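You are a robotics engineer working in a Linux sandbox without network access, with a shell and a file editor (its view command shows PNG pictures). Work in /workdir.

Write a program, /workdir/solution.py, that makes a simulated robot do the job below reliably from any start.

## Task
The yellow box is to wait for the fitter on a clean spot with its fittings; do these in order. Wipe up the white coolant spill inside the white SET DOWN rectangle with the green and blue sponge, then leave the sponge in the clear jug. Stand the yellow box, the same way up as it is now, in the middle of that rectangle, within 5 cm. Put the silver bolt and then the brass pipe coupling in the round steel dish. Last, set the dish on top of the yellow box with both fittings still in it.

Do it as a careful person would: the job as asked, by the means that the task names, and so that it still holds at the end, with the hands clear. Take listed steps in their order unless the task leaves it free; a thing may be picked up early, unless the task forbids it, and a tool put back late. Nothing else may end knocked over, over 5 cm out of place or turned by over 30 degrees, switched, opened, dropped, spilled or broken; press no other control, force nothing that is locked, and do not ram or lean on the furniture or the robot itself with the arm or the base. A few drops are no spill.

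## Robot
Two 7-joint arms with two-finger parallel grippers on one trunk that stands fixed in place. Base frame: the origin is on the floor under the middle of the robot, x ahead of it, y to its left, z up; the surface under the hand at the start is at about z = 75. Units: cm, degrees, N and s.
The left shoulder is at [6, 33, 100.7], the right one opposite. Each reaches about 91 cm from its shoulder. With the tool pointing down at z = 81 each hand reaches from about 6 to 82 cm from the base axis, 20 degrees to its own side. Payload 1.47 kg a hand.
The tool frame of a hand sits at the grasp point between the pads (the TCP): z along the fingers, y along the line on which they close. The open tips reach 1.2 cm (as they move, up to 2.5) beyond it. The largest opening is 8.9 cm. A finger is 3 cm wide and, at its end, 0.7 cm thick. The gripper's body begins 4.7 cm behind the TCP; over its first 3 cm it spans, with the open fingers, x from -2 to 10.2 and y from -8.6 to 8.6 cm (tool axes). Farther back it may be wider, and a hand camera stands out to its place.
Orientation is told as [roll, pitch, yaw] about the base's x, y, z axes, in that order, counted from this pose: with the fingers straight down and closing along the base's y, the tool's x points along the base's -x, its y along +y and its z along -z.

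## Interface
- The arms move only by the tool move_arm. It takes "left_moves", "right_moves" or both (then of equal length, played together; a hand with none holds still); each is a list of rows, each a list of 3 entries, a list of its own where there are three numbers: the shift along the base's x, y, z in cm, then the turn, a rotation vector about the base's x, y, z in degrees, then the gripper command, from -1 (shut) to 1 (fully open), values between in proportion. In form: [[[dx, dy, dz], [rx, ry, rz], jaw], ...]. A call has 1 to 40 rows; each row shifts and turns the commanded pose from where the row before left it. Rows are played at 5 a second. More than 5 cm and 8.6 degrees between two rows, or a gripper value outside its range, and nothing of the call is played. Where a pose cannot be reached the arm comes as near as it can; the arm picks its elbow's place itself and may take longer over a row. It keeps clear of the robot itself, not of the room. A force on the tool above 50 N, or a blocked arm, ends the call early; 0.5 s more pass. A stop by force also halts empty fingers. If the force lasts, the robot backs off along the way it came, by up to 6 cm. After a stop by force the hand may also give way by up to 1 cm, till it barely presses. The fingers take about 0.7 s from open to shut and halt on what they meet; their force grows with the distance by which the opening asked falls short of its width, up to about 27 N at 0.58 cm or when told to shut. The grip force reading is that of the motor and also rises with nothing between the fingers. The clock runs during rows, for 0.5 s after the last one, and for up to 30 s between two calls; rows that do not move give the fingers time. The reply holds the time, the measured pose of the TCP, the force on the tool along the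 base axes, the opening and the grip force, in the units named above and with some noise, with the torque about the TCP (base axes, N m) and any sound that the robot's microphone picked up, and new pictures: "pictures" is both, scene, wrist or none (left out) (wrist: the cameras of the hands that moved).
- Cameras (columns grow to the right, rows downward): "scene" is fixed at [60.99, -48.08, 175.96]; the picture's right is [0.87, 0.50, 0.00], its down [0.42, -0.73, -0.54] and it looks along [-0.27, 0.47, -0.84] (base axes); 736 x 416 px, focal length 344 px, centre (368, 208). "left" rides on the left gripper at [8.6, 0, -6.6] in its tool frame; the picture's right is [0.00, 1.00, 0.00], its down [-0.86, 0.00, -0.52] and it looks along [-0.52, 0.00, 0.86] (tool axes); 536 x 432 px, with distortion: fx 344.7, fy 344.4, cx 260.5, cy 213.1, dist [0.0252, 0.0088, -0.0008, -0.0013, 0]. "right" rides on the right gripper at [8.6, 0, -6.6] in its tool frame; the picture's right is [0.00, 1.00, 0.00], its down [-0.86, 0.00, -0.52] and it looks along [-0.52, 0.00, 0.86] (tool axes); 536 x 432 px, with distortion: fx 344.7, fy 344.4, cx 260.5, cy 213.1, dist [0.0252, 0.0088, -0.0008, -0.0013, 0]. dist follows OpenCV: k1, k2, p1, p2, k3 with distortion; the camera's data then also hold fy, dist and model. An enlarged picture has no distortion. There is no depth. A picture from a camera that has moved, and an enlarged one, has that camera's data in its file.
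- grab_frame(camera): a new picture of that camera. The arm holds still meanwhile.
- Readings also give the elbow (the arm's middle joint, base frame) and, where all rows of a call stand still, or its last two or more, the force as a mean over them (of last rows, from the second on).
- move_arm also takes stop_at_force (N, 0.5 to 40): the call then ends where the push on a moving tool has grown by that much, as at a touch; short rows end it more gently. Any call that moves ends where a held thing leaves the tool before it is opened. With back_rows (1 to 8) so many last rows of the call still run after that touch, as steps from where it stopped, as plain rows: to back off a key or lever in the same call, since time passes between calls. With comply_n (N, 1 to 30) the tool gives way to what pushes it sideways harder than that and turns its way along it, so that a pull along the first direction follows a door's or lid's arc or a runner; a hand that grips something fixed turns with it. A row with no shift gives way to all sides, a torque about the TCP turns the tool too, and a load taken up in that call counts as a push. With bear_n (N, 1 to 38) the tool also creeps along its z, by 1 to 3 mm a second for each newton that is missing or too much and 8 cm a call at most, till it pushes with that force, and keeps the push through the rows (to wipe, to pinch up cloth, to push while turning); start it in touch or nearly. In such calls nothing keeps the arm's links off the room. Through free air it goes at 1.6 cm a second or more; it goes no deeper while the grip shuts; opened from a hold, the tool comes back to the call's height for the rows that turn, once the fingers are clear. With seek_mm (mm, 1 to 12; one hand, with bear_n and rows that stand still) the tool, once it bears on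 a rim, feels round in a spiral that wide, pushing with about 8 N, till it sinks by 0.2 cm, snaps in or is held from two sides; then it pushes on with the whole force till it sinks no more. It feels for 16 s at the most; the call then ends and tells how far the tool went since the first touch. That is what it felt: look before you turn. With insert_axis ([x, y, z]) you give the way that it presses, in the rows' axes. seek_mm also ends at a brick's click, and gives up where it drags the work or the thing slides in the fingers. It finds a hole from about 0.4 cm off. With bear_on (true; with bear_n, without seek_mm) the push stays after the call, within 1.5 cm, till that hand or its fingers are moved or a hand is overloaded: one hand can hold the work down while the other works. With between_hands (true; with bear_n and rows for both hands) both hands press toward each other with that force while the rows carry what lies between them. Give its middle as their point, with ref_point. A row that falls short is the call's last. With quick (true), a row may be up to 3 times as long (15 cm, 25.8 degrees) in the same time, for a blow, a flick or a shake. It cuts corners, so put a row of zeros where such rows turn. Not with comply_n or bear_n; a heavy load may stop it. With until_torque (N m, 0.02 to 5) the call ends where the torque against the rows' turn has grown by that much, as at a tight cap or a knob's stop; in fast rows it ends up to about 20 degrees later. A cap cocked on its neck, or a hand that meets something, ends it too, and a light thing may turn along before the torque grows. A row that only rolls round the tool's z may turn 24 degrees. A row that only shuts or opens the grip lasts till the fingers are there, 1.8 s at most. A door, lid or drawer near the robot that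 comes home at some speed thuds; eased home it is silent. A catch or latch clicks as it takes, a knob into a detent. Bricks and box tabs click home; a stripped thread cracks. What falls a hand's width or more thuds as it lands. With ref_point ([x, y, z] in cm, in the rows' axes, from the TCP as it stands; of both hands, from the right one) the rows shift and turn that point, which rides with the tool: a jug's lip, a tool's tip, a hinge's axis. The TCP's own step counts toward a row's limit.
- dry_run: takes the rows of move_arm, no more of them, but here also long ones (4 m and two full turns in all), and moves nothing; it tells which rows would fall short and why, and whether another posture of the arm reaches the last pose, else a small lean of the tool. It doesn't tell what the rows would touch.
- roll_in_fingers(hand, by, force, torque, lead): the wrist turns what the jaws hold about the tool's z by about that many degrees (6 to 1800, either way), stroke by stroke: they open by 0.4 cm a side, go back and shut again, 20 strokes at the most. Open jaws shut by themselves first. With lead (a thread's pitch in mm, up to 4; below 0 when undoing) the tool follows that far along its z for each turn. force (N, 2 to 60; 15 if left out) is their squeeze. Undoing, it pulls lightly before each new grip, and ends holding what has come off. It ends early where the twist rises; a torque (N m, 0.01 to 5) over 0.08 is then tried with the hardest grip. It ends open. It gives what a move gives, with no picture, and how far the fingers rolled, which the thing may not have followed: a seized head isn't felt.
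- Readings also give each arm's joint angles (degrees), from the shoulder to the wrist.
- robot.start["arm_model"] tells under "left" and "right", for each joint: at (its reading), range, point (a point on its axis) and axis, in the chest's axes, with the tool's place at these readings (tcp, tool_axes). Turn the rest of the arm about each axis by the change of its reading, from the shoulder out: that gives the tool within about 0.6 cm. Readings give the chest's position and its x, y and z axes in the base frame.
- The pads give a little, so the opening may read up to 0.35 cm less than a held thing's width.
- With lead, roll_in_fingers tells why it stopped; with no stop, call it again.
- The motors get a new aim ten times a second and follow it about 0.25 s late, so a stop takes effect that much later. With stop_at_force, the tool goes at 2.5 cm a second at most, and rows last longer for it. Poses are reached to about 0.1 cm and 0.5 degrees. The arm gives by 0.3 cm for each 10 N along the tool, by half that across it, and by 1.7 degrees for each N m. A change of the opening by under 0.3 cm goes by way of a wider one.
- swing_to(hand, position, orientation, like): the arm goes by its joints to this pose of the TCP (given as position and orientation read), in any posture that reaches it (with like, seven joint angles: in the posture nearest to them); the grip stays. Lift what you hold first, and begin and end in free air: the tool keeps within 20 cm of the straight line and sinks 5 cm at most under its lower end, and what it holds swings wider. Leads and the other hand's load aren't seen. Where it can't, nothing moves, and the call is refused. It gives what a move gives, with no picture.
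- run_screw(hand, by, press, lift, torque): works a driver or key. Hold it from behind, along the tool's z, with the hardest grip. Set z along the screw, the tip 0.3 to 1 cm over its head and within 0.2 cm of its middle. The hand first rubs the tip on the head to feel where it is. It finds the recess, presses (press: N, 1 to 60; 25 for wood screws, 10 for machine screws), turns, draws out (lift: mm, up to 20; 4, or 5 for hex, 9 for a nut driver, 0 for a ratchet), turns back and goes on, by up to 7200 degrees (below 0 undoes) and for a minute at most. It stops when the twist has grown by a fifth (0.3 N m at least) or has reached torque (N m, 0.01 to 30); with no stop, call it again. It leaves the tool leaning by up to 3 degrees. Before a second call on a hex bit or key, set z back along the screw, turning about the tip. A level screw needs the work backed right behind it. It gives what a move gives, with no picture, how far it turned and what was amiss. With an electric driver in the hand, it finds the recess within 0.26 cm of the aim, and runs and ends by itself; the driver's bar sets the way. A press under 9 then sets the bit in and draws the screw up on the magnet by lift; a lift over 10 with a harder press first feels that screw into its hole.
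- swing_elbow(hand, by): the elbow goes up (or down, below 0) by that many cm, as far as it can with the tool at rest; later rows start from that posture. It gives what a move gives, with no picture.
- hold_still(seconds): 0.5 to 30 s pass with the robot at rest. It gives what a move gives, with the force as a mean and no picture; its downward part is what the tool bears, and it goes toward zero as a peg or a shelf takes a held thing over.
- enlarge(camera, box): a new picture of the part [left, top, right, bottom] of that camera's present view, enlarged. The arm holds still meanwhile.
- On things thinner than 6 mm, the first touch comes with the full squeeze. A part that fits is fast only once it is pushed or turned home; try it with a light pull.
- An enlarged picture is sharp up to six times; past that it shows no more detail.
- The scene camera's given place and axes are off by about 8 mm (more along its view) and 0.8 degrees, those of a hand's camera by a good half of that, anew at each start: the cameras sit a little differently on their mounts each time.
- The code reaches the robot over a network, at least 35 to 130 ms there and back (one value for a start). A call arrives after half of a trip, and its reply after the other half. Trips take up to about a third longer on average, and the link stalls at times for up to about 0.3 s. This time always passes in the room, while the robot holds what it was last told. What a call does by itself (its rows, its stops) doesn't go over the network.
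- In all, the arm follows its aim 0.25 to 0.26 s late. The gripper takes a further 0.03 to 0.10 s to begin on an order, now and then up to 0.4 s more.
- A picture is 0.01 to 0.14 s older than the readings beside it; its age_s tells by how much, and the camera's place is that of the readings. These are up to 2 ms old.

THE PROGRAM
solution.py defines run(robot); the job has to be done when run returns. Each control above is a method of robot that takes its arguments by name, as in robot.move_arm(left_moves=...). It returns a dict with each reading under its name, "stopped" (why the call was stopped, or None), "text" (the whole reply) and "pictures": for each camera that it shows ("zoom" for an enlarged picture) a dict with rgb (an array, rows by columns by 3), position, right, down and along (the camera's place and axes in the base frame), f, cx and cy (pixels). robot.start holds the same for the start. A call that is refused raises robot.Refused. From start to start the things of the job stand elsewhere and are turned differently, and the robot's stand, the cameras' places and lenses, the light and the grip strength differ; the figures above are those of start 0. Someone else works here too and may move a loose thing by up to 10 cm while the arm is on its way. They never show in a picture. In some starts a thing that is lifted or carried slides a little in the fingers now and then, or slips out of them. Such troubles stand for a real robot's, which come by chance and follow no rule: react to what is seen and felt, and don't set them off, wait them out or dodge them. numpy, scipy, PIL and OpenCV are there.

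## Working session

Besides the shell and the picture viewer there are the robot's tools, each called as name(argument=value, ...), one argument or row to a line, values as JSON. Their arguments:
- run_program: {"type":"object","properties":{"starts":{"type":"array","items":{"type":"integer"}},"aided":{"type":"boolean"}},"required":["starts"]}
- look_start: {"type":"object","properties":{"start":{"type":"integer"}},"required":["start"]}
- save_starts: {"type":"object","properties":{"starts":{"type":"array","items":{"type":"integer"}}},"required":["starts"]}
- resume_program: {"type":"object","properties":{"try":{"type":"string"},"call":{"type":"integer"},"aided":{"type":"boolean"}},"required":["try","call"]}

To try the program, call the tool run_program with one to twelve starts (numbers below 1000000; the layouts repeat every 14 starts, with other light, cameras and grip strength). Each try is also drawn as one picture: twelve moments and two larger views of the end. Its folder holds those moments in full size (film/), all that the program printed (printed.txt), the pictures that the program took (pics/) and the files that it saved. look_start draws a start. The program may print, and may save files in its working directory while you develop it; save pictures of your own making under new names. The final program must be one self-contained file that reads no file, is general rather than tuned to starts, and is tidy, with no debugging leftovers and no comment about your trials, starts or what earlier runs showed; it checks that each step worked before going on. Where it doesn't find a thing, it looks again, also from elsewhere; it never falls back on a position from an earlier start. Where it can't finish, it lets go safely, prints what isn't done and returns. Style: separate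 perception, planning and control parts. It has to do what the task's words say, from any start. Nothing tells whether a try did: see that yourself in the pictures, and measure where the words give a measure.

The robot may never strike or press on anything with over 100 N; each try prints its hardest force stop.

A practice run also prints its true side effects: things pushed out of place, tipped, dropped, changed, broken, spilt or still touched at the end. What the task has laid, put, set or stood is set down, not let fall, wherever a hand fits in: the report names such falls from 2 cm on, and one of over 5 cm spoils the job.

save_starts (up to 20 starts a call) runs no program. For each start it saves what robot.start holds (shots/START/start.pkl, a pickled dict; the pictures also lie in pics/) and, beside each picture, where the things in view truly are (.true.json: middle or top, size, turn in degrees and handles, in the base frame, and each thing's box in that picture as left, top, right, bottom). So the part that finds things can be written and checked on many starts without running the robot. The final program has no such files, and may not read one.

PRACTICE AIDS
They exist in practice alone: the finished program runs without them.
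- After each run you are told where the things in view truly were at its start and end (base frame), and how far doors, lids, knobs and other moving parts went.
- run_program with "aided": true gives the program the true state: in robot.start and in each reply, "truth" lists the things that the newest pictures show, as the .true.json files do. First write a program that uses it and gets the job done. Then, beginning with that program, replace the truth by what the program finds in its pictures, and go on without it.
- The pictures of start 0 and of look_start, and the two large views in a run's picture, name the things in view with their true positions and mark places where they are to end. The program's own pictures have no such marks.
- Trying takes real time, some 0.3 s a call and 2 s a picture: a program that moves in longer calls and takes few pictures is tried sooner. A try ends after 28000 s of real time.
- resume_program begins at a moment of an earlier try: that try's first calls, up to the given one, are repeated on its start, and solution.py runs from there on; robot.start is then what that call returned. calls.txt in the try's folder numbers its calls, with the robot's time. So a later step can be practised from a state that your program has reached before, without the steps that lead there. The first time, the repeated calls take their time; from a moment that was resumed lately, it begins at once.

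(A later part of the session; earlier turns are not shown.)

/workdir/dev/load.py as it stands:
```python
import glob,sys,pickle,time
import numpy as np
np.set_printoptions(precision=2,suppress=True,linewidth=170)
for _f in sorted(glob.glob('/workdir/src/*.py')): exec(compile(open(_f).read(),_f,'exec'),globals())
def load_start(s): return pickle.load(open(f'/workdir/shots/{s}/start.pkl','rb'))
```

```bash
cd /workdir; cat src/30_paths.py src/40_errands.py
```

```text
# ======================================================================================================
# Planning: the robot's shape, obstacles and paths
# ======================================================================================================

JOINT_MARGIN = 6.0
STRAIGHTEST_ELBOW = 32.0
TURN_WEIGHT = 20.0      # cm that a radian counts for when solving for joints


def tip_reach(gap):
    """How far the fingertips stand out beyond the TCP."""
    return float(np.interp(gap, (0.0, 2.4, 4.5, 5.8, 7.5, FULL_GAP), (2.35, 2.5, 2.38, 2.15, 1.75, 1.2)))


def hand_balls(gap):
    """Balls (x, y, z, radius) in the tool frame that fill the hand."""
    tip, pad = tip_reach(gap), gap / 2
    gaps = (0.0, 3.1, 5.8, FULL_GAP)
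    link_y, link_z = np.interp(gap, gaps, (4.4, 5.9, 7.0, 7.9)), np.interp(gap, gaps, (-3.9, -4.5, -5.5, -6.9))
    half = [(x, pad + 0.35, tip - 0.35, 0.35) for x in (-1.2, 0.0, 1.2)]
    half += [(x, pad + 0.7, tip - back, 0.7) for x in (-0.9, 0.9) for back in (1.5, 3.0)]
    half += [(x, pad + 0.95, tip - 4.6, 0.7) for x in (-0.7, 0.7)]
    half += [(0.0, (pad + 0.95 + link_y) / 2, (tip - 4.6 + link_z) / 2, 0.8), (0.0, link_y, link_z, 0.8)]
    half += [(0.0, 2.9, -7.0, 2.4), (0.0, 2.0, -10.5, 3.2), (0.0, 1.2, -14.0, 3.9)]
    middle = [(0.0, 0.0, -7.0, 2.4), (0.0, 0.0, -19.0, 5.0), (0.0, 0.0, -24.5, 5.5),
              (-4.0, 0.0, -9.3, 2.1), (-4.0, 0.0, -11.0, 2.1), (9.2, 0.0, -8.2, 2.0), (5.5, 0.0, -10.8, 1.2)]
    return np.array(half + [(x, -y, z, r) for x, y, z, r in half] + middle)


class ArmModel:
    """Kinematics of one arm."""

    LINK_RADII = np.array([7.0, 7.0, 8.0, 6.5, 6.0, 6.0, 6.0, 5.5, 5.5, 6.0])

    def __init__(self, model, chest):
        self.rest = np.array(model["at"], float)
        self.low, self.high = np.array(model["range"], float).T
        self.points = chest.to_world(model["point"])
        self.axes = np.array(model["axis"], float) @ chest.R.T
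        self.axes /= np.linalg.norm(self.axes, axis=1, keepdims=True)
        self.tool = chest @ Pose(np.array(model["tcp"], float),
                                 Rotation.from_matrix(np.array(model["tool_axes"], float).T).as_matrix())
        self.cross = np.cross(np.eye(3), self.axes[:, None, :])
        self.shoulder = self.points[0]

    def forward(self, joints):
        """The tool's pose, and a point on and the axis of each joint."""
        angles = np.radians(joints - self.rest)[:, None, None]
        turns = np.eye(3) + np.sin(angles) * self.cross + (1 - np.cos(angles)) * (self.cross @ self.cross)
        R, shift = np.eye(3), np.zeros(3)
        points, axes = np.empty((7, 3)), np.empty((7, 3))
        for i in range(7):
            points[i], axes[i] = R @ self.points[i] + shift, R @ self.axes[i]
            R = R @ turns[i]
            shift = points[i] - R @ self.points[i]
        return Pose(shift, R) @ self.tool, points, axes

    def allows(self, joints):
        return bool(np.all((joints > self.low + JOINT_MARGIN) & (joints < self.high - JOINT_MARGIN)))

    def solve(self, joints, goal, rounds=8):
        """Joints that reach the goal with the least motion, as the robot's own choice does; or None."""
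        for _ in range(rounds):
            tool, points, axes = self.forward(joints)
            twist = cv2.Rodrigues(goal.R @ tool.R.T)[0].ravel()
            error = np.concatenate([goal.p - tool.p, TURN_WEIGHT * twist])
            if error @ error < 0.04:
                return joints
            lever = tool.p - points
            linear = axes[:, (1, 2, 0)] * lever[:, (2, 0, 1)] - axes[:, (2, 0, 1)] * lever[:, (1, 2, 0)]
            jacobian = np.vstack([linear.T, TURN_WEIGHT * axes.T])
            change = np.degrees(jacobian.T @ np.linalg.solve(jacobian @ jacobian.T + 2.0 * np.eye(6), error))
            joints = joints + change * min(1.0, 25.0 / np.abs(change).max())
        return None

    def posture(self, goal, wrist=(0.0, 70.0)):
        """Joints for the goal with the elbow up and joints five and six near the given angles; or None."""
        towards = heading_of(goal.backed(24.7).p - self.shoulder) * np.sign(self.axes[0, 2])
        joints = np.array([towards, 10.0, 0.0, 100.0, *wrist, 0.0])
        joints[6] = heading_of((self.forward(joints)[0].R.T @ goal.R)[:, 0]) * np.sign(self.axes[6] @ self.tool.R[:, 2])
        joints = self.solve(joints, goal, rounds=40)
        if joints is None:
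            return None
        joints[6] = wrap(joints[6])
        return joints if self.allows(joints) and joints[3] > STRAIGHTEST_ELBOW else None

    def follow(self, joints, poses):
        """The joints at each of the poses, or None where the arm can't keep to them in comfort."""
        track = []
        for pose in poses:
            after = self.solve(joints, pose)
            if after is None or not self.allows(after) or np.abs(after - joints).max() > 35.0:
                return None
            if after[3] < min(STRAIGHTEST_ELBOW, joints[3] - 0.5):
                return None
            joints = after
            track.append(joints)
        return track

    def balls(self, joints, tool_balls):
        """Balls in the base frame that fill the arm's links, and then the given ones of the tool frame."""
        tool, points, axes = self.forward(joints)
        elbow, wrist = points[3], points[4]
        forearm = axes[4] * np.sign(axes[4] @ (elbow - wrist))
        links = [(self.shoulder + points[2]) / 2, points[2], elbow]
        links += [wrist + along * forearm for along in (30.0, 22.0, 14.0, 7.0)]
        links += [wrist + 3.0 * axes[5], wrist - 3.0 * axes[5], wrist]
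        centres = np.vstack([links, tool.to_world(tool_balls[:, :3])])
        return np.column_stack([centres, np.concatenate([self.LINK_RADII, tool_balls[:, 3]])])


@dataclass(frozen=True, eq=False)
class Course:
    """Where an arm will be after some poses, and the least room that it has on the way."""
    model: ArmModel
    pose: Pose
    joints: np.ndarray
    poses: tuple = ()
    room: float = np.inf

    def onward(self):
        """An empty course from the end of this one."""
        return replace(self, poses=())

    def room_along(self, track, shape, bodies):
        """The room at each of the postures. The fingers and the load may come down to the bench, the rest nearly."""
        balls = np.array([self.model.balls(joints, shape) for joints in track])
        bulky = balls[:, balls[0, :, 3] > 0.75]
        return np.minimum(clearance(balls, bodies), 3.0 * ((bulky[..., 2] - bulky[..., 3]).min(axis=1) - BENCH_Z - 0.3))

    def along(self, poses, shape, bodies, margin):
        """The course continued through the poses, or None. A tight start may be left, but not made tighter."""
        if not poses:
            return self
        track = self.model.follow(self.joints, poses)
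        if track is None:
            return None
        room = self.room_along([self.joints] + track, shape, bodies)
        if room[1:].min() < min(margin, room[0] - 0.2) or room[-1] < min(margin, room[0] + 0.5):
            return None
        return replace(self, pose=poses[-1], joints=track[-1], poses=self.poses + tuple(poses),
                       room=min(self.room, room[1:].min()))

    def straight(self, goal, shape, bodies, margin=0.3, step=2.5):
        return self.along(leg(self.pose, goal, step), shape, bodies, margin)

    def travel(self, goal, shape, bodies, margin=1.5, step=4.5):
        """The course continued to the goal by the lowest free way up, across and down; or None."""
        if clearance(place_balls(goal, shape), bodies) < margin:
            return None
        lowest = min(self.pose.p[2], goal.p[2])
        heights = [lowest, lowest + 2.0] + [z for z in BENCH_Z + np.array([12.0, 22.0, 30.0, 38.0]) if z > lowest + 4.0]
        for height, long_way in itertools.product(heights, (False, True)):
            first = self.pose.at_height(max(height, self.pose.p[2]))
            last = goal.at_height(max(height, goal.p[2]))
            poses = leg(self.pose, first, step) + leg(first, last, step, long_way) + leg(last, goal, step)
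            if all(clearance(place_balls(pose, shape), bodies) > margin for pose in poses[len(poses) // 3::3]):
                course = self.along(poses, shape, bodies, margin)
                if course:
                    return course
        return None

    def can_swing_to(self, joints, bodies):
        """Whether the open hand and the arm keep well clear while all joints turn evenly to these angles."""
        track = np.linspace(self.joints, joints, 14)
        return bool(self.room_along(track, hand_balls(FULL_GAP), bodies).min() > 3.0)


# ======================================================================================================
# Planning: errands, each of which takes a thing and puts it down elsewhere
# ======================================================================================================

SWING_Z = BENCH_Z + 31.0                    # the empty hand swings only from this height up
ROOMY = 1.5                                 # a plan with this much room needs no better one
WRIST_DOWN = ((0.0, 70.0),)                 # joints five and six to start from, for a hand that points down
WRIST_LEVEL = ((-120.0, 50.0), (120.0, 50.0))


@dataclass(frozen=True, eq=False)
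class Stop:
    """A pose at which the hand grips or lets go, and how the empty hand gets in or out."""
    pose: Pose
    opening: float
    outside: Pose
    squeeze: float = 0.0
    lift: float = 3.0


@dataclass(frozen=True, eq=False)
class Errand:
    """grasps(scene, shoulder) and places(scene, grip, tool) give the stops to choose from, the best first."""
    name: str
    grasps: object
    places: object
    holder: str = None
    strokes: object = None
    wrists: tuple = WRIST_DOWN
    step: float = 4.0
    margin: float = 1.5


@dataclass(frozen=True, eq=False)
class Reach:
    """The way of the empty hand: a swing to the entry, then rows to the outside of the grasp and into it."""
    hand: str
    grasp: Stop
    entry: Course
    way_down: Course
    way_in: Course


@dataclass(frozen=True, eq=False)
class Delivery:
    """The way of the full hand to just above the place, and down to it."""
    place: Stop
    across: Course
    room: float


def loaded_shape(thing, grip, gap):
    """The hand's balls with the thing in it; grip is the thing's pose in the tool frame."""
    points = replace(thing, pose=Pose.upright((0.0, 0.0, 0.0))).bodies[0].surface()
    return np.vstack([hand_balls(gap), np.insert(grip.to_world(points), 3, 0.0, axis=1)])


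def high_poses(model, pose):
    """Poses above this one from which the hand may swing, drawn toward the shoulder if need be."""
    inward = direction(heading_of(model.shoulder - pose.p))
    height = max(pose.p[2], SWING_Z + 6.0 * abs(pose.R[2, 1]))
    return [pose.at_height(height + more).shifted(pull * inward) for pull, more in ((0.0, 0.0), (9.0, 0.0), (4.0, 8.0))]


def plan_reach(hand, rest, grasp, bodies, thing_bodies, wrist):
    """The reach of an arm from its rest to the grasp, or None."""
    narrow, wide = hand_balls(grasp.opening), hand_balls(FULL_GAP)
    if clearance(place_balls(grasp.pose, narrow), bodies) < 0.3:
        return None
    for pose in high_poses(rest.model, grasp.outside):
        joints = rest.model.posture(pose, wrist)
        if joints is None:
            continue
        entry = Course(rest.model, pose, joints)
        way_down = entry.straight(grasp.outside, wide, bodies + thing_bodies, 1.0, 4.5)
        way_in = way_down and way_down.onward().straight(grasp.pose, narrow, bodies)
        if way_in and rest.can_swing_to(joints, bodies + thing_bodies):
            return Reach(hand, grasp, entry, way_down, way_in)
    return None


def plan_exit(course, stop, rest, bodies):
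    """The course of the empty hand from the stop to a pose from which it can swing to its rest; or None."""
    out = course.straight(stop.outside, hand_balls(stop.opening), bodies)
    for pose in high_poses(course.model, stop.outside) if out else ():
        up = out.straight(pose, hand_balls(stop.opening), bodies, 1.0, 4.5)
        if up and up.can_swing_to(rest.joints, bodies):
            return up
    return None


def plan_delivery(errand, scene, course, grip, gap, rest, others):
    """The first good delivery for a hand that has lifted the thing, or None."""
    shape = loaded_shape(scene[errand.name], grip, gap)
    around = scene.equipment + others + scene.bodies(errand.name, *carried_along(errand.name))
    beside = scene.equipment + others + scene.bodies(errand.name, *carried_along(errand.name), errand.holder)
    if errand.holder == "jug":
        beside += scene["jug"].bodies[1:2]

    def deliveries():
        for place in errand.places(scene, grip, course.pose):
            if clearance(place_balls(place.pose, np.vstack([shape, hand_balls(place.opening)])), beside) < 0.3:
                continue
            if course.model.solve(course.joints, place.pose, rounds=20) is None:
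                continue
            across = course.travel(place.pose.raised(place.lift), shape, around, errand.margin, errand.step)
            down = across and across.straight(place.pose, shape, beside)
            away = down and plan_exit(down, place, rest, beside)
            if away:
                yield Delivery(place, across, away.room)

    return roomiest(deliveries(), lambda delivery: delivery.room, min(ROOMY, course.room), most=4)


def plan_errand(errand, scene, rests):
    """The reach with which one of the arms can do the whole errand, or None."""
    thing = scene[errand.name]

    def plans():
        for hand in sorted(rests, key=lambda hand: level_distance(rests[hand].model.shoulder, thing.pose.p)):
            rest, others = rests[hand], other_arms(rests, hand)
            bodies = scene.equipment + others + scene.bodies(errand.name)
            for grasp, wrist in itertools.product(errand.grasps(scene, rest.model.shoulder), errand.wrists):
                reach = plan_reach(hand, rest, grasp, bodies, thing.bodies, wrist)
                if reach is None:
                    continue
                grip = grasp.pose.inverse() @ thing.pose
                shape = loaded_shape(thing, grip, grasp.squeeze)
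                clear = scene.equipment + others + scene.bodies(errand.name, *carried_along(errand.name))
                course = reach.way_in.straight(grasp.pose.raised(grasp.lift), shape, clear)
                if course and errand.strokes:
                    course = (errand.strokes(scene, course, grip, shape, clear) or [None])[-1]
                delivery = course and plan_delivery(errand, scene, course.onward(), grip, grasp.squeeze, rest, others)
                if delivery:
                    yield reach

    return roomiest(plans(), lambda reach: reach.way_in.room, ROOMY, most=6)


def roomiest(plans, room, enough, most):
    """The first plan with enough room, or else the one with the most among the first few."""
    tried = []
    for plan in itertools.islice(plans, most):
        if room(plan) >= enough:
            return plan
        tried.append(plan)
    return max(tried, key=room, default=None)


def carried_along(name):
    return FITTINGS if name == "dish" else ()


def other_arms(rests, hand):
    coarse = np.array([(3.0, 0.0, -5.0, 9.0), (0.0, 0.0, -17.0, 6.0)])
    return [Balls(rest.model.balls(rest.joints, coarse)) for other, rest in rests.items() if other != hand]


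def by_turn(stops, tool):
    """The stops, those first that take the least turn from the tool's pose."""
    return sorted(stops, key=lambda stop: -np.trace(stop.pose.R @ tool.R.T))


def tip_depth(gap, pitch):
    """How far the lowest corner of the fingertips lies below the TCP."""
    return tip_reach(gap) * np.cos(np.radians(pitch)) + 1.55 * abs(np.sin(np.radians(pitch)))
```

```bash
cd /workdir; cat src/41_task.py src/50_control.py; cat dev/spy.py dev/surv.py dev/plantest.py
```

```text
# ======================================================================================================
# Planning: the grasps and places of this job
# ======================================================================================================

def from_above(pose, opening, squeeze, hover=10.0, lift=3.0):
    return Stop(pose, opening, pose.backed(hover), squeeze, lift)


def sponge_cross_grasps(scene, shoulder):
    """From above across the sponge's width, with the fingertips clear of the bench."""
    sponge = scene["sponge"]
    _, width, height = sponge.size
    poses = [sponge.pose @ Pose((height + 0.2) * UP, tool_axes(flip, pitch))
             for pitch in (0.0, 20.0, -20.0, 35.0) for flip in (0.0, 180.0)]
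    return [from_above(pose, min(width + 2.5, FULL_GAP), 0.7 * width) for pose in poses]


def sponge_end_grasps(scene, shoulder):
    """Across the sponge's width at its very end, with the fingers pointing along it as nearly as they can."""
    sponge = scene["sponge"]
    length, width, height = sponge.size
    opening, squeeze = min(width + 2.5, FULL_GAP), 0.5 * width
    if height > length:
        return [from_above(sponge.pose @ Pose((height - 0.3) * UP, tool_axes(flip)), opening, squeeze) for flip in (0.0, 180.0)]
    poses = [sponge.pose @ Pose.upright((0.0, 0.0, 0.0), flip)
             @ Pose(np.array([length / 2 - 0.2, 0.0, max(height / 2 + 1.0, tip_depth(squeeze, pitch) + 0.3)]), tool_axes(0.0, pitch))
             for pitch in (63.0, 55.0) for flip in (0.0, 180.0)]
    return [Stop(pose, opening, pose.backed(5.0).raised(5.0), squeeze) for pose in poses]


def jug_places(scene, grip, tool):
    """The sponge hangs almost upright over the jug's floor; the hand's linkage stays just above the rim."""
    jug, sponge = scene["jug"], scene["sponge"]
    middle = grip.to_world(sponge.size[2] / 2 * UP)
    pitch = -15.0 if sponge.size[0] > sponge.size[2] else 0.0
    stops = []
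    for heading in np.arange(0.0, 360.0, 20.0):
        axes = tool_axes(heading, pitch)
        point = jug.pose.p - pitch / 20.0 * direction(heading) - axes @ middle
        pose = Pose(point, axes).at_height(jug.pose.p[2] + jug.size[2] - 2.6)
        stops.append(Stop(pose, sponge.size[1] + 0.3, pose.backed(8.0), lift=14.5))
    return by_turn(stops, tool)


def sponge_lay_places(rests):
    """Places in the area, from which the sponge can be taken by its end and put in the jug."""
    def places(scene, grip, tool):
        sponge, now = scene["sponge"], tool @ grip
        spots = [scene.area @ Pose.upright((x, y, 0.0), yaw) for x in (-2.0, 3.0) for y in (0.0, -8.0, 8.0, -15.0)
                 for yaw in np.arange(0.0, 360.0, 30.0)]
        tried = {}
        for spot in sorted(spots, key=lambda spot: level_distance(spot.p, now.p) + 0.1 * abs(wrap(spot.yaw - now.yaw))):
            key = (*np.round(spot.p, 1), round(spot.yaw) % 180)
            if key not in tried:
                tried[key] = can_stow(scene.with_thing(replace(sponge, pose=spot)), rests)
            if tried[key]:
                yield from_above(spot @ grip.inverse(), min(sponge.size[1] + 2.0, FULL_GAP), 0.0, hover=5.0)
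    return places


def can_stow(scene, rests):
    """Whether an arm gets at the sponge's end with room to spare."""
    hand = min(rests, key=lambda hand: level_distance(rests[hand].model.shoulder, scene["jug"].pose.p))
    bodies = scene.equipment + other_arms(rests, hand) + scene.bodies("sponge")
    reaches = (plan_reach(hand, rests[hand], grasp, bodies, [], WRIST_DOWN[0]) for grasp in sponge_end_grasps(scene, None)[:2])
    return any(reach and clearance(reach.way_in.model.balls(reach.way_in.joints, hand_balls(FULL_GAP)), bodies) > 2.5
               for reach in reaches)


def wiping_strokes(spill):
    """Lanes along the area, to and fro, that cover the spill."""
    def strokes(scene, course, grip, shape, bodies):
        local = scene.area.to_local(spill)
        low, high = local.min(axis=0), local.max(axis=0)
        middle, half = (low[0] + high[0]) / 2, max((high[0] - low[0]) / 2 - 2.0, 0.0)
        lanes = middle + half * np.array([0.0, -1.0, 1.0, 0.0])
        now = course.pose @ grip
        turns = sorted(np.arange(0.0, 360.0, 45.0), key=lambda yaw: abs(wrap(scene.area.yaw + yaw - now.yaw)) + 2 * (yaw % 180))
        for yaw, order in itertools.product(turns, (1, -1)):
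            ends = (low[1] - 4.5, high[1] + 4.5)[::order]
            corners = [scene.area @ Pose.upright((x, y, 0.0), yaw) @ grip.inverse()
                       for lane, x in enumerate(lanes) for y in ends[::(-1) ** lane]]
            above = course.onward().travel(corners[0].raised(2.0), shape, bodies)
            wiped = above and above.onward().along(polyline([above.pose, *corners], 2.0), shape, bodies, 0.8)
            lifted = wiped and wiped.onward().straight(corners[-1].raised(3.0), shape, bodies)
            if lifted:
                return above, replace(wiped, poses=tuple(corners)), lifted
        return None
    return strokes


def box_grasps(scene, shoulder):
    """The top sheet is pinched from the open side, with the fingers pointing at the centre of mass."""
    box, stops = scene["box"], []
    for yaw, side in itertools.product((0.0, -10.0, 10.0, -20.0, 20.0), (90.0, -90.0)):
        depth = 4.0 - 0.02 * abs(yaw)
        x = BOX_LIP_X + depth
        point = np.array([x, (x - BOX_MASS_X) * np.tan(np.radians(yaw)), box.size[2] - 0.12])
        pose = box.pose @ Pose(point, tool_axes(yaw, -90.0) @ turn("z", side))
        stops.append(Stop(pose, 3.0, pose.backed(12.0), 0.0, lift=2.0))
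    return stops


def box_places(scene, grip, tool):
    spots = [scene.area @ Pose.upright((x, y, 0.0), yaw) for x, y in ((0.0, 0.0), (1.5, 0.0), (0.0, -2.0), (0.0, 2.0))
             for yaw in (0.0, 8.0, -8.0)]
    poses = [spot @ grip.inverse() for spot in spots]
    return [Stop(pose, 1.6, pose.backed(9.0), lift=2.0) for pose in poses]


def fitting_grasps(name):
    def grasps(scene, shoulder):
        thing, stops = scene[name], []
        width = thing.size[1]
        for (pitch, roll), flip in itertools.product(((0.0, 0.0), (0.0, 12.0), (0.0, -12.0), (20.0, 0.0), (-20.0, 0.0)), (0.0, 180.0)):
            axes = tool_axes(flip, pitch, roll)
            opening = width + 2.4
            height = tip_depth(width, pitch) + 0.2 + abs(np.sin(np.radians(roll))) * opening / 2
            point = axes[:, 2] * (height - thing.size[2] / 2) / axes[2, 2] + thing.size[2] / 2 * UP
            stops.append(from_above(thing.pose @ Pose(point, axes), opening, 0.0))
        return stops
    return grasps


def dish_places(name):
    """The first fitting goes to one side of the dish's floor, so that the second has room beside it."""
    def places(scene, grip, tool):
        dish, width = scene["dish"], scene[name].size[1]
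        offsets = (2.8, -2.8) if name == "bolt" else (1.5, -1.5, 0.0)
        spots = [dish.pose.raised(DISH_FLOOR) @ Pose.upright((0.0, 0.0, 0.0), yaw) @ Pose.upright((0.0, offset, 0.0))
                 for yaw in (tool @ grip).yaw - dish.pose.yaw + np.arange(0.0, 360.0, 30.0) for offset in offsets]
        return by_turn([from_above(spot @ grip.inverse(), width + 1.0, 0.0, hover=7.0, lift=6.5) for spot in spots], tool)
    return places


def aside_places(name):
    """Places on the bench, outside the area."""
    def places(scene, grip, tool):
        now = tool @ grip
        spots = [now.shifted(distance * direction(heading)).at_height(BENCH_Z)
                 for distance in (8.0, 14.0, 20.0, 26.0) for heading in np.arange(0.0, 360.0, 30.0)]
        return [from_above(spot @ grip.inverse(), scene[name].size[1] + 1.5, 0.0, hover=7.0) for spot in spots
                if scene.on_worktop(spot.p, 6.0) and not in_the_way(scene, spot.p, 5.0)]
    return places


def in_the_way(scene, point, margin):
    """Whether the point lies within the margin of where the box is to stand."""
    return Block(scene.area, *standing(SIZE["box"])).distance(point) < margin


def dish_grasps(scene, shoulder):
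    """The wall is pinched, on the side toward the shoulder if it can be, with the fingers along its slope."""
    dish, stops = scene["dish"], []
    radius, height = RINGS["dish"][1]
    nearest = heading_of(shoulder - dish.pose.p)
    for turned, side in itertools.product(sorted(np.arange(-160.0, 181.0, 20.0), key=abs), (1.0, -1.0)):
        outward = nearest + turned
        point = dish.pose.p + (radius - 0.25) * direction(outward) + (height - 0.2) * UP
        stops.append(from_above(Pose(point, tool_axes(outward + side * 90.0, 0.0, -side * DISH_WALL_SLOPE)), 3.0, 0.0))
    return stops


def box_top_places(scene, grip, tool):
    box = scene["box"]
    middle = box.pose.to_world(((BOX_LIP_X + box.size[0] / 2) / 2, -0.5, box.size[2]))
    poses = [Pose.upright(middle, (tool @ grip).yaw + yaw) @ grip.inverse() for yaw in np.arange(0.0, 360.0, 20.0)]
    return by_turn([from_above(pose, 2.4, 0.0, hover=7.0, lift=3.0) for pose in poses], tool)


def wiping(spill, rests):
    return Errand("sponge", sponge_cross_grasps, sponge_lay_places(rests), strokes=wiping_strokes(spill))


def relaying(rests):
    return Errand("sponge", sponge_cross_grasps, sponge_lay_places(rests))


def stowing(name):
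    """The errand that brings a thing to its holder."""
    if name == "sponge":
        return Errand(name, sponge_end_grasps, jug_places, HOLDERS[name])
    if name == "dish":
        return Errand(name, dish_grasps, box_top_places, HOLDERS[name], step=3.0)
    return Errand(name, fitting_grasps(name), dish_places(name), HOLDERS[name])


def moving_aside(name):
    return Errand(name, fitting_grasps(name), aside_places(name))


STANDING_BOX = Errand("box", box_grasps, box_places, wrists=WRIST_LEVEL, step=2.5, margin=0.8)


def rest_course(model):
    """The arm drawn back and up, out of the other's way."""
    side = np.sign(model.shoulder[1])
    pose = Pose(model.shoulder + (24.0, side * 4.0, 24.0), tool_axes(side * 120.0))
    return Course(model, pose, model.posture(pose))

# ======================================================================================================
# Control
# ======================================================================================================

STILL = ([0.0, 0.0, 0.0], [0.0, 0.0, 0.0])
MOST_ROWS = 40


class Arm:
    """One arm with its hand and camera. The newest readings are shared by both arms."""

    def __init__(self, robot, readings, hand):
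        self.robot, self.readings, self.hand = robot, readings, hand
        chest = Pose(np.array(readings["chest position"], float), np.array(readings["chest axes"], float).T)
        self.model = ArmModel(robot.start["arm_model"][hand], chest)
        self.aim = self.pose
        self.asked_gap = FULL_GAP

    def read(self, name):
        return np.array(self.readings[f"{self.hand}_{name}"], float)

    @property
    def pose(self):
        turned = Rotation.from_euler("xyz", self.read("orientation"), degrees=True).as_matrix()
        return Pose(self.read("position"), turned @ FINGERS_DOWN)

    @property
    def gap(self):
        return float(self.read("finger_gap"))

    @property
    def course(self):
        """An empty course that starts where the arm is."""
        return Course(self.model, self.aim, self.read("joint angles"))

    def note(self, reply):
        self.readings.update({name: value for name, value in reply.items() if name != "pictures"})
        return reply

    def play(self, poses, rest_rows=0, **options):
        """Go through the poses; tells why the robot stopped early, or None."""
        jaw = float(np.clip(2 * self.asked_gap / FULL_GAP - 1, -1.0, 1.0))
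        rows = [[(b.p - a.p).tolist(), Rotation.from_matrix(b.R @ a.R.T).as_rotvec(degrees=True).tolist(), jaw]
                for a, b in zip([self.aim, *poses], poses)]
        rows += [[*STILL, jaw]] * rest_rows
        for first in range(0, len(rows), MOST_ROWS):
            reply = self.note(self.robot.move_arm(**{f"{self.hand}_moves": rows[first:first + MOST_ROWS]}, **options))
            if reply["stopped"]:
                self.aim = self.pose
                return reply["stopped"]
        if poses:
            self.aim = poses[-1]
        if np.linalg.norm(self.pose.p - self.aim.p) > 1.5:
            self.aim = self.pose
            return "the arm fell short"
        return None

    def set_gap(self, gap):
        rows = 2 + int(abs(gap - self.gap) / 2.5)
        self.asked_gap = gap
        return self.play([], rest_rows=rows)

    def swing(self, goal, joints):
        """Go to the goal by the joints; tells why that didn't happen, or None."""
        angles = Rotation.from_matrix(goal.R @ FINGERS_DOWN.T).as_euler("xyz", degrees=True)
        try:
            reply = self.note(self.robot.swing_to(hand=self.hand, position=goal.p.tolist(),
                                                  orientation=angles.tolist(), like=joints.tolist()))
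        except self.robot.Refused as refusal:
            return str(refusal)
        self.aim = self.pose if reply["stopped"] else goal
        return reply["stopped"]


class Spy:
    """dev only: logs calls, pictures and the truth"""
    def __init__(s, robot):
        s._r=robot; s.start=robot.start; s.Refused=robot.Refused; s.log=[]; s.T={}; s.n=0; s.tag='start'; s.f=open('trace.txt','w'); s.keep(robot.start)
    def keep(s,r):
        for t in r.get('truth') or []:
            o=s.T.get(t['name']); k='centre' if 'centre' in t else 'top'
            if o is not None and np.linalg.norm(np.subtract(o[k],t[k]))>0.45 or (o is not None and abs(wrap(o.get('yaw',0)-t.get('yaw',0)))>4):
                s.f.write(f"      TRUTH {t['name']} {o[k]} -> {t[k]} yaw {t.get('yaw')} tilt {t.get('tilt')}\n")
            s.T[t['name']]=t
        for c,p in (r.get('pictures') or {}).items():
            p=dict(p); ok,buf=cv2.imencode('.png',p.pop('rgb')); p['png']=buf
            s.log.append(dict(tag=s.tag,n=s.n,cam=c,pic=p,T=dict(s.T),last={k:v for k,v in r.items() if k not in('pictures','text','arm_model','truth')}))
    def __getattr__(s,name):
        fn=getattr(s._r,name)
        def call(**k):
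            s.n+=1
            try: r=fn(**k)
            except s.Refused as e:
                s.f.write(f'{s.n} {name} REFUSED {e}\n'); s.f.flush(); raise
            h=k.get('hand') or k.get('camera') or ('left' if 'left_moves' in k else 'right' if 'right_moves' in k else None)
            o={a:(len(b) if a.endswith('moves') else np.round(b,0).tolist() if isinstance(b,list) else b) for a,b in k.items() if a not in('hand','position','orientation')}
            line=f"{s.n} t{r.get('t')} {name} {o}"
            for h in ([h] if h in HANDS else HANDS if name=='hold_still' else []):
                if h+'_position' in r and name not in('grab_frame','enlarge'): line+=f" {h[0]} p{r[h+'_position']} o{r[h+'_orientation']} F{r[h+'_force']} T{r[h+'_torque']} gap{r[h+'_finger_gap']} g{r[h+'_grasp_force']} q{np.round(r[h+'_joint angles']).astype(int).tolist()}".replace(', ',',')
            if r.get('stopped'): line+=' STOP '+str(r['stopped'])
            known=('t:','left_','right_','chest','left joints','right joints','stopped')
            extra=[l for l in r.get('text','').split('\n') if l and not l.startswith(known) and 'picture' not in l]
            if extra: line+=' | '+' | '.join(extra)[:300]
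            s.f.write(line+'\n'); s.keep(r); s.f.flush()
            return r
        return call
    def save(s):
        import pickle; pickle.dump(s.log,open('log.pkl','wb'))
exec(open('/workdir/dev/load.py').read())
def load_log(path):
    L=pickle.load(open(path,'rb'))
    for e in L:
        e['pic']['rgb']=cv2.imdecode(e['pic'].pop('png'),1)
    return L
def survey(s):
    return load_log(glob.glob(f'/workdir/runs/00[78]_start{s}/log.pkl')[0])
def montage(ims,out,cols,labels=None,maxw=1700):
    w=max(i.shape[1] for i in ims); h=max(i.shape[0] for i in ims)
    rows=(len(ims)+cols-1)//cols
    M=np.zeros((h*rows,w*cols,3),np.uint8)
    for k,i in enumerate(ims):
        if i.ndim==2: i=np.dstack([i]*3)
        i=np.ascontiguousarray(np.clip(i,0,255).astype(np.uint8))
        if labels: cv2.putText(i,str(labels[k]),(4,14),0,0.5,(255,0,255),1,cv2.LINE_AA)
        M[(k//cols)*h:(k//cols)*h+i.shape[0],(k%cols)*w:(k%cols)*w+i.shape[1]]=i
    if M.shape[1]>maxw: M=cv2.resize(M,(maxw,M.shape[0]*maxw//M.shape[1]),interpolation=cv2.INTER_AREA)
    cv2.imwrite(out,M[:,:,::-1])

MOUNT=Pose(np.array([8.6,0,-6.6]),np.column_stack([[0,1,0],[-.857,0,-.515],[-.515,0,.857]]))
def entry_view(e,C=None,gap=FULL_GAP):
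    p=e['pic']; cam=Pose(np.array(p['position']),np.column_stack([p['right'],p['down'],p['along']]))
    return View.of(e['cam'],p,C[e['cam']] if C else NO_CORRECTION).without_balls(place_balls(cam@MOUNT.inverse(),hand_balls(gap)))
def survey_views(s,L=None):
    L=L or survey(s); E={e['tag']+(e['cam'][0] if e['tag']=='start' else ''):e for e in L if e['cam']!='scene'}
    T=L[-1]['T']; vs=[entry_view(E[k]) for k in ('L1','R1','L2','R2')]
    area,C=fit_area(vs,Pose.upright(T['fixture table set-down area']['top']))
    return {k:entry_view(e,C) for k,e in E.items()},T,area
def true_pose(T,name):
    t=T[{'jug':'measuring jug','dish':'steel parts dish','box':'yellow box','coupling':'brass coupling'}.get(name,name)]
    p=np.array([*t['centre'][:2],t['foot_top_z'][0] if 'foot_top_z' in t else 75.0])
    if name=='sponge':
        c=np.array(t['corners']); d=max((c[1]-c[0],c[2]-c[1]),key=np.linalg.norm); return Pose.upright(p,heading_of(d))
    if name=='jug': p=p-1.45*direction(t['yaw'])
    return Pose.upright(p,t['yaw'])
def true_scene(T):
    return Scene(Pose.upright(T['fixture table set-down area']['top']),{n:Thing(n,true_pose(T,n),SIZE[n]) for n in SIZE})
def scene_error(sc,T):
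    o=''
    for n in SIZE:
        if n not in sc.things: o+=f'| {n} MISSING '; continue
        t=sc[n]; tp=true_pose(T,n); o+=f"| {n}{'*' if t.stowed else ''} {(t.pose.p-tp.p)[:2]} {0 if n=='dish' else wrap(t.pose.yaw-tp.yaw,360 if n=='jug' else 180):.0f} "
    return o
_st=load_start(0)
_chest=Pose(np.array(_st['chest position'],float),np.array(_st['chest axes'],float).T)
MODELS={h:ArmModel(_st['arm_model'][h],_chest) for h in HANDS}
import json
def layout_scene(k):
    for f in glob.glob(f'/workdir/runs/*_start*/log.pkl'):
        s=int(f.split('start')[1].split('/')[0])
        if s%14==k and s>=100 and int(f.split('runs/')[1][:3])<=8:
            L=pickle.load(open(f,'rb')); T=L[-1]['T'] if isinstance(L[-1],dict) and 'T' in L[-1] else None
            if T: return true_scene(T)
try: LAY=pickle.load(open('/workdir/dev/layouts.pkl','rb'))
except Exception: LAY=None
exec(open('/workdir/dev/surv.py').read())
RESTS={h:rest_course(MODELS[h]) for h in HANDS}
def desc(pose):
    z=pose.R[:,2]; return f"{pose.p.round(0)} tilt{np.degrees(np.arccos(-z[2])):.0f} hd{heading_of(-pose.R[:,0]):.0f}"
def do(err,sc,label):
    t0=time.process_time(); r=plan_errand(err,sc,RESTS); t=time.process_time()-t0
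    if r is None: print(f'   {label}: NONE t{t:.1f}'); return None
    th=sc[err.name]; grip=r.grasp.pose.inverse()@th.pose; others=other_arms(RESTS,r.hand)
    shape=loaded_shape(th,grip,r.grasp.squeeze); clear=sc.equipment+others+sc.bodies(err.name,*carried_along(err.name))
    c=r.way_in.straight(r.grasp.pose.raised(r.grasp.lift),shape,clear)
    if err.strokes: c=err.strokes(sc,c,grip,shape,clear)[-1]
    d=plan_delivery(err,sc,c.onward(),grip,r.grasp.squeeze,RESTS[r.hand],others)
    new=d.place.pose@grip
    print(f"   {label}: {r.hand} {desc(r.grasp.pose)} q{r.way_in.joints.round().astype(int)} -> {desc(d.place.pose)} rows{len(d.across.poses)} top{max(p.p[2] for p in d.across.poses):.0f} room {r.way_in.room:.1f}/{d.room:.1f} t{t:.1f}")
    return sc.with_thing(replace(th,pose=Pose.upright(new.p,new.yaw)))
if __name__=='__main__':
  for k in (map(int,sys.argv[1:]) if len(sys.argv)>1 else range(14)):
    sc=true_scene(LAY[k]); print(k,sc.area.p[:2],{n:(*t.pose.p[:2].round(0).tolist(),round(t.pose.yaw)) for n,t in sc.things.items()})
    spill=sc.area.to_world([[-5.5,-6,0],[4.8,2.5,0]])
    s2=do(wiping(spill,RESTS),sc,'wipe')
    if s2: do(stowing('sponge'),s2,'stow')
    sc=replace(sc,things={n:t for n,t in sc.things.items() if n!='sponge'})
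    sc=do(STANDING_BOX,sc,'box') or sc.with_thing(replace(sc['box'],pose=sc.area))
    for n in (*FITTINGS,'dish'): sc=do(stowing(n),sc,n) or sc
```

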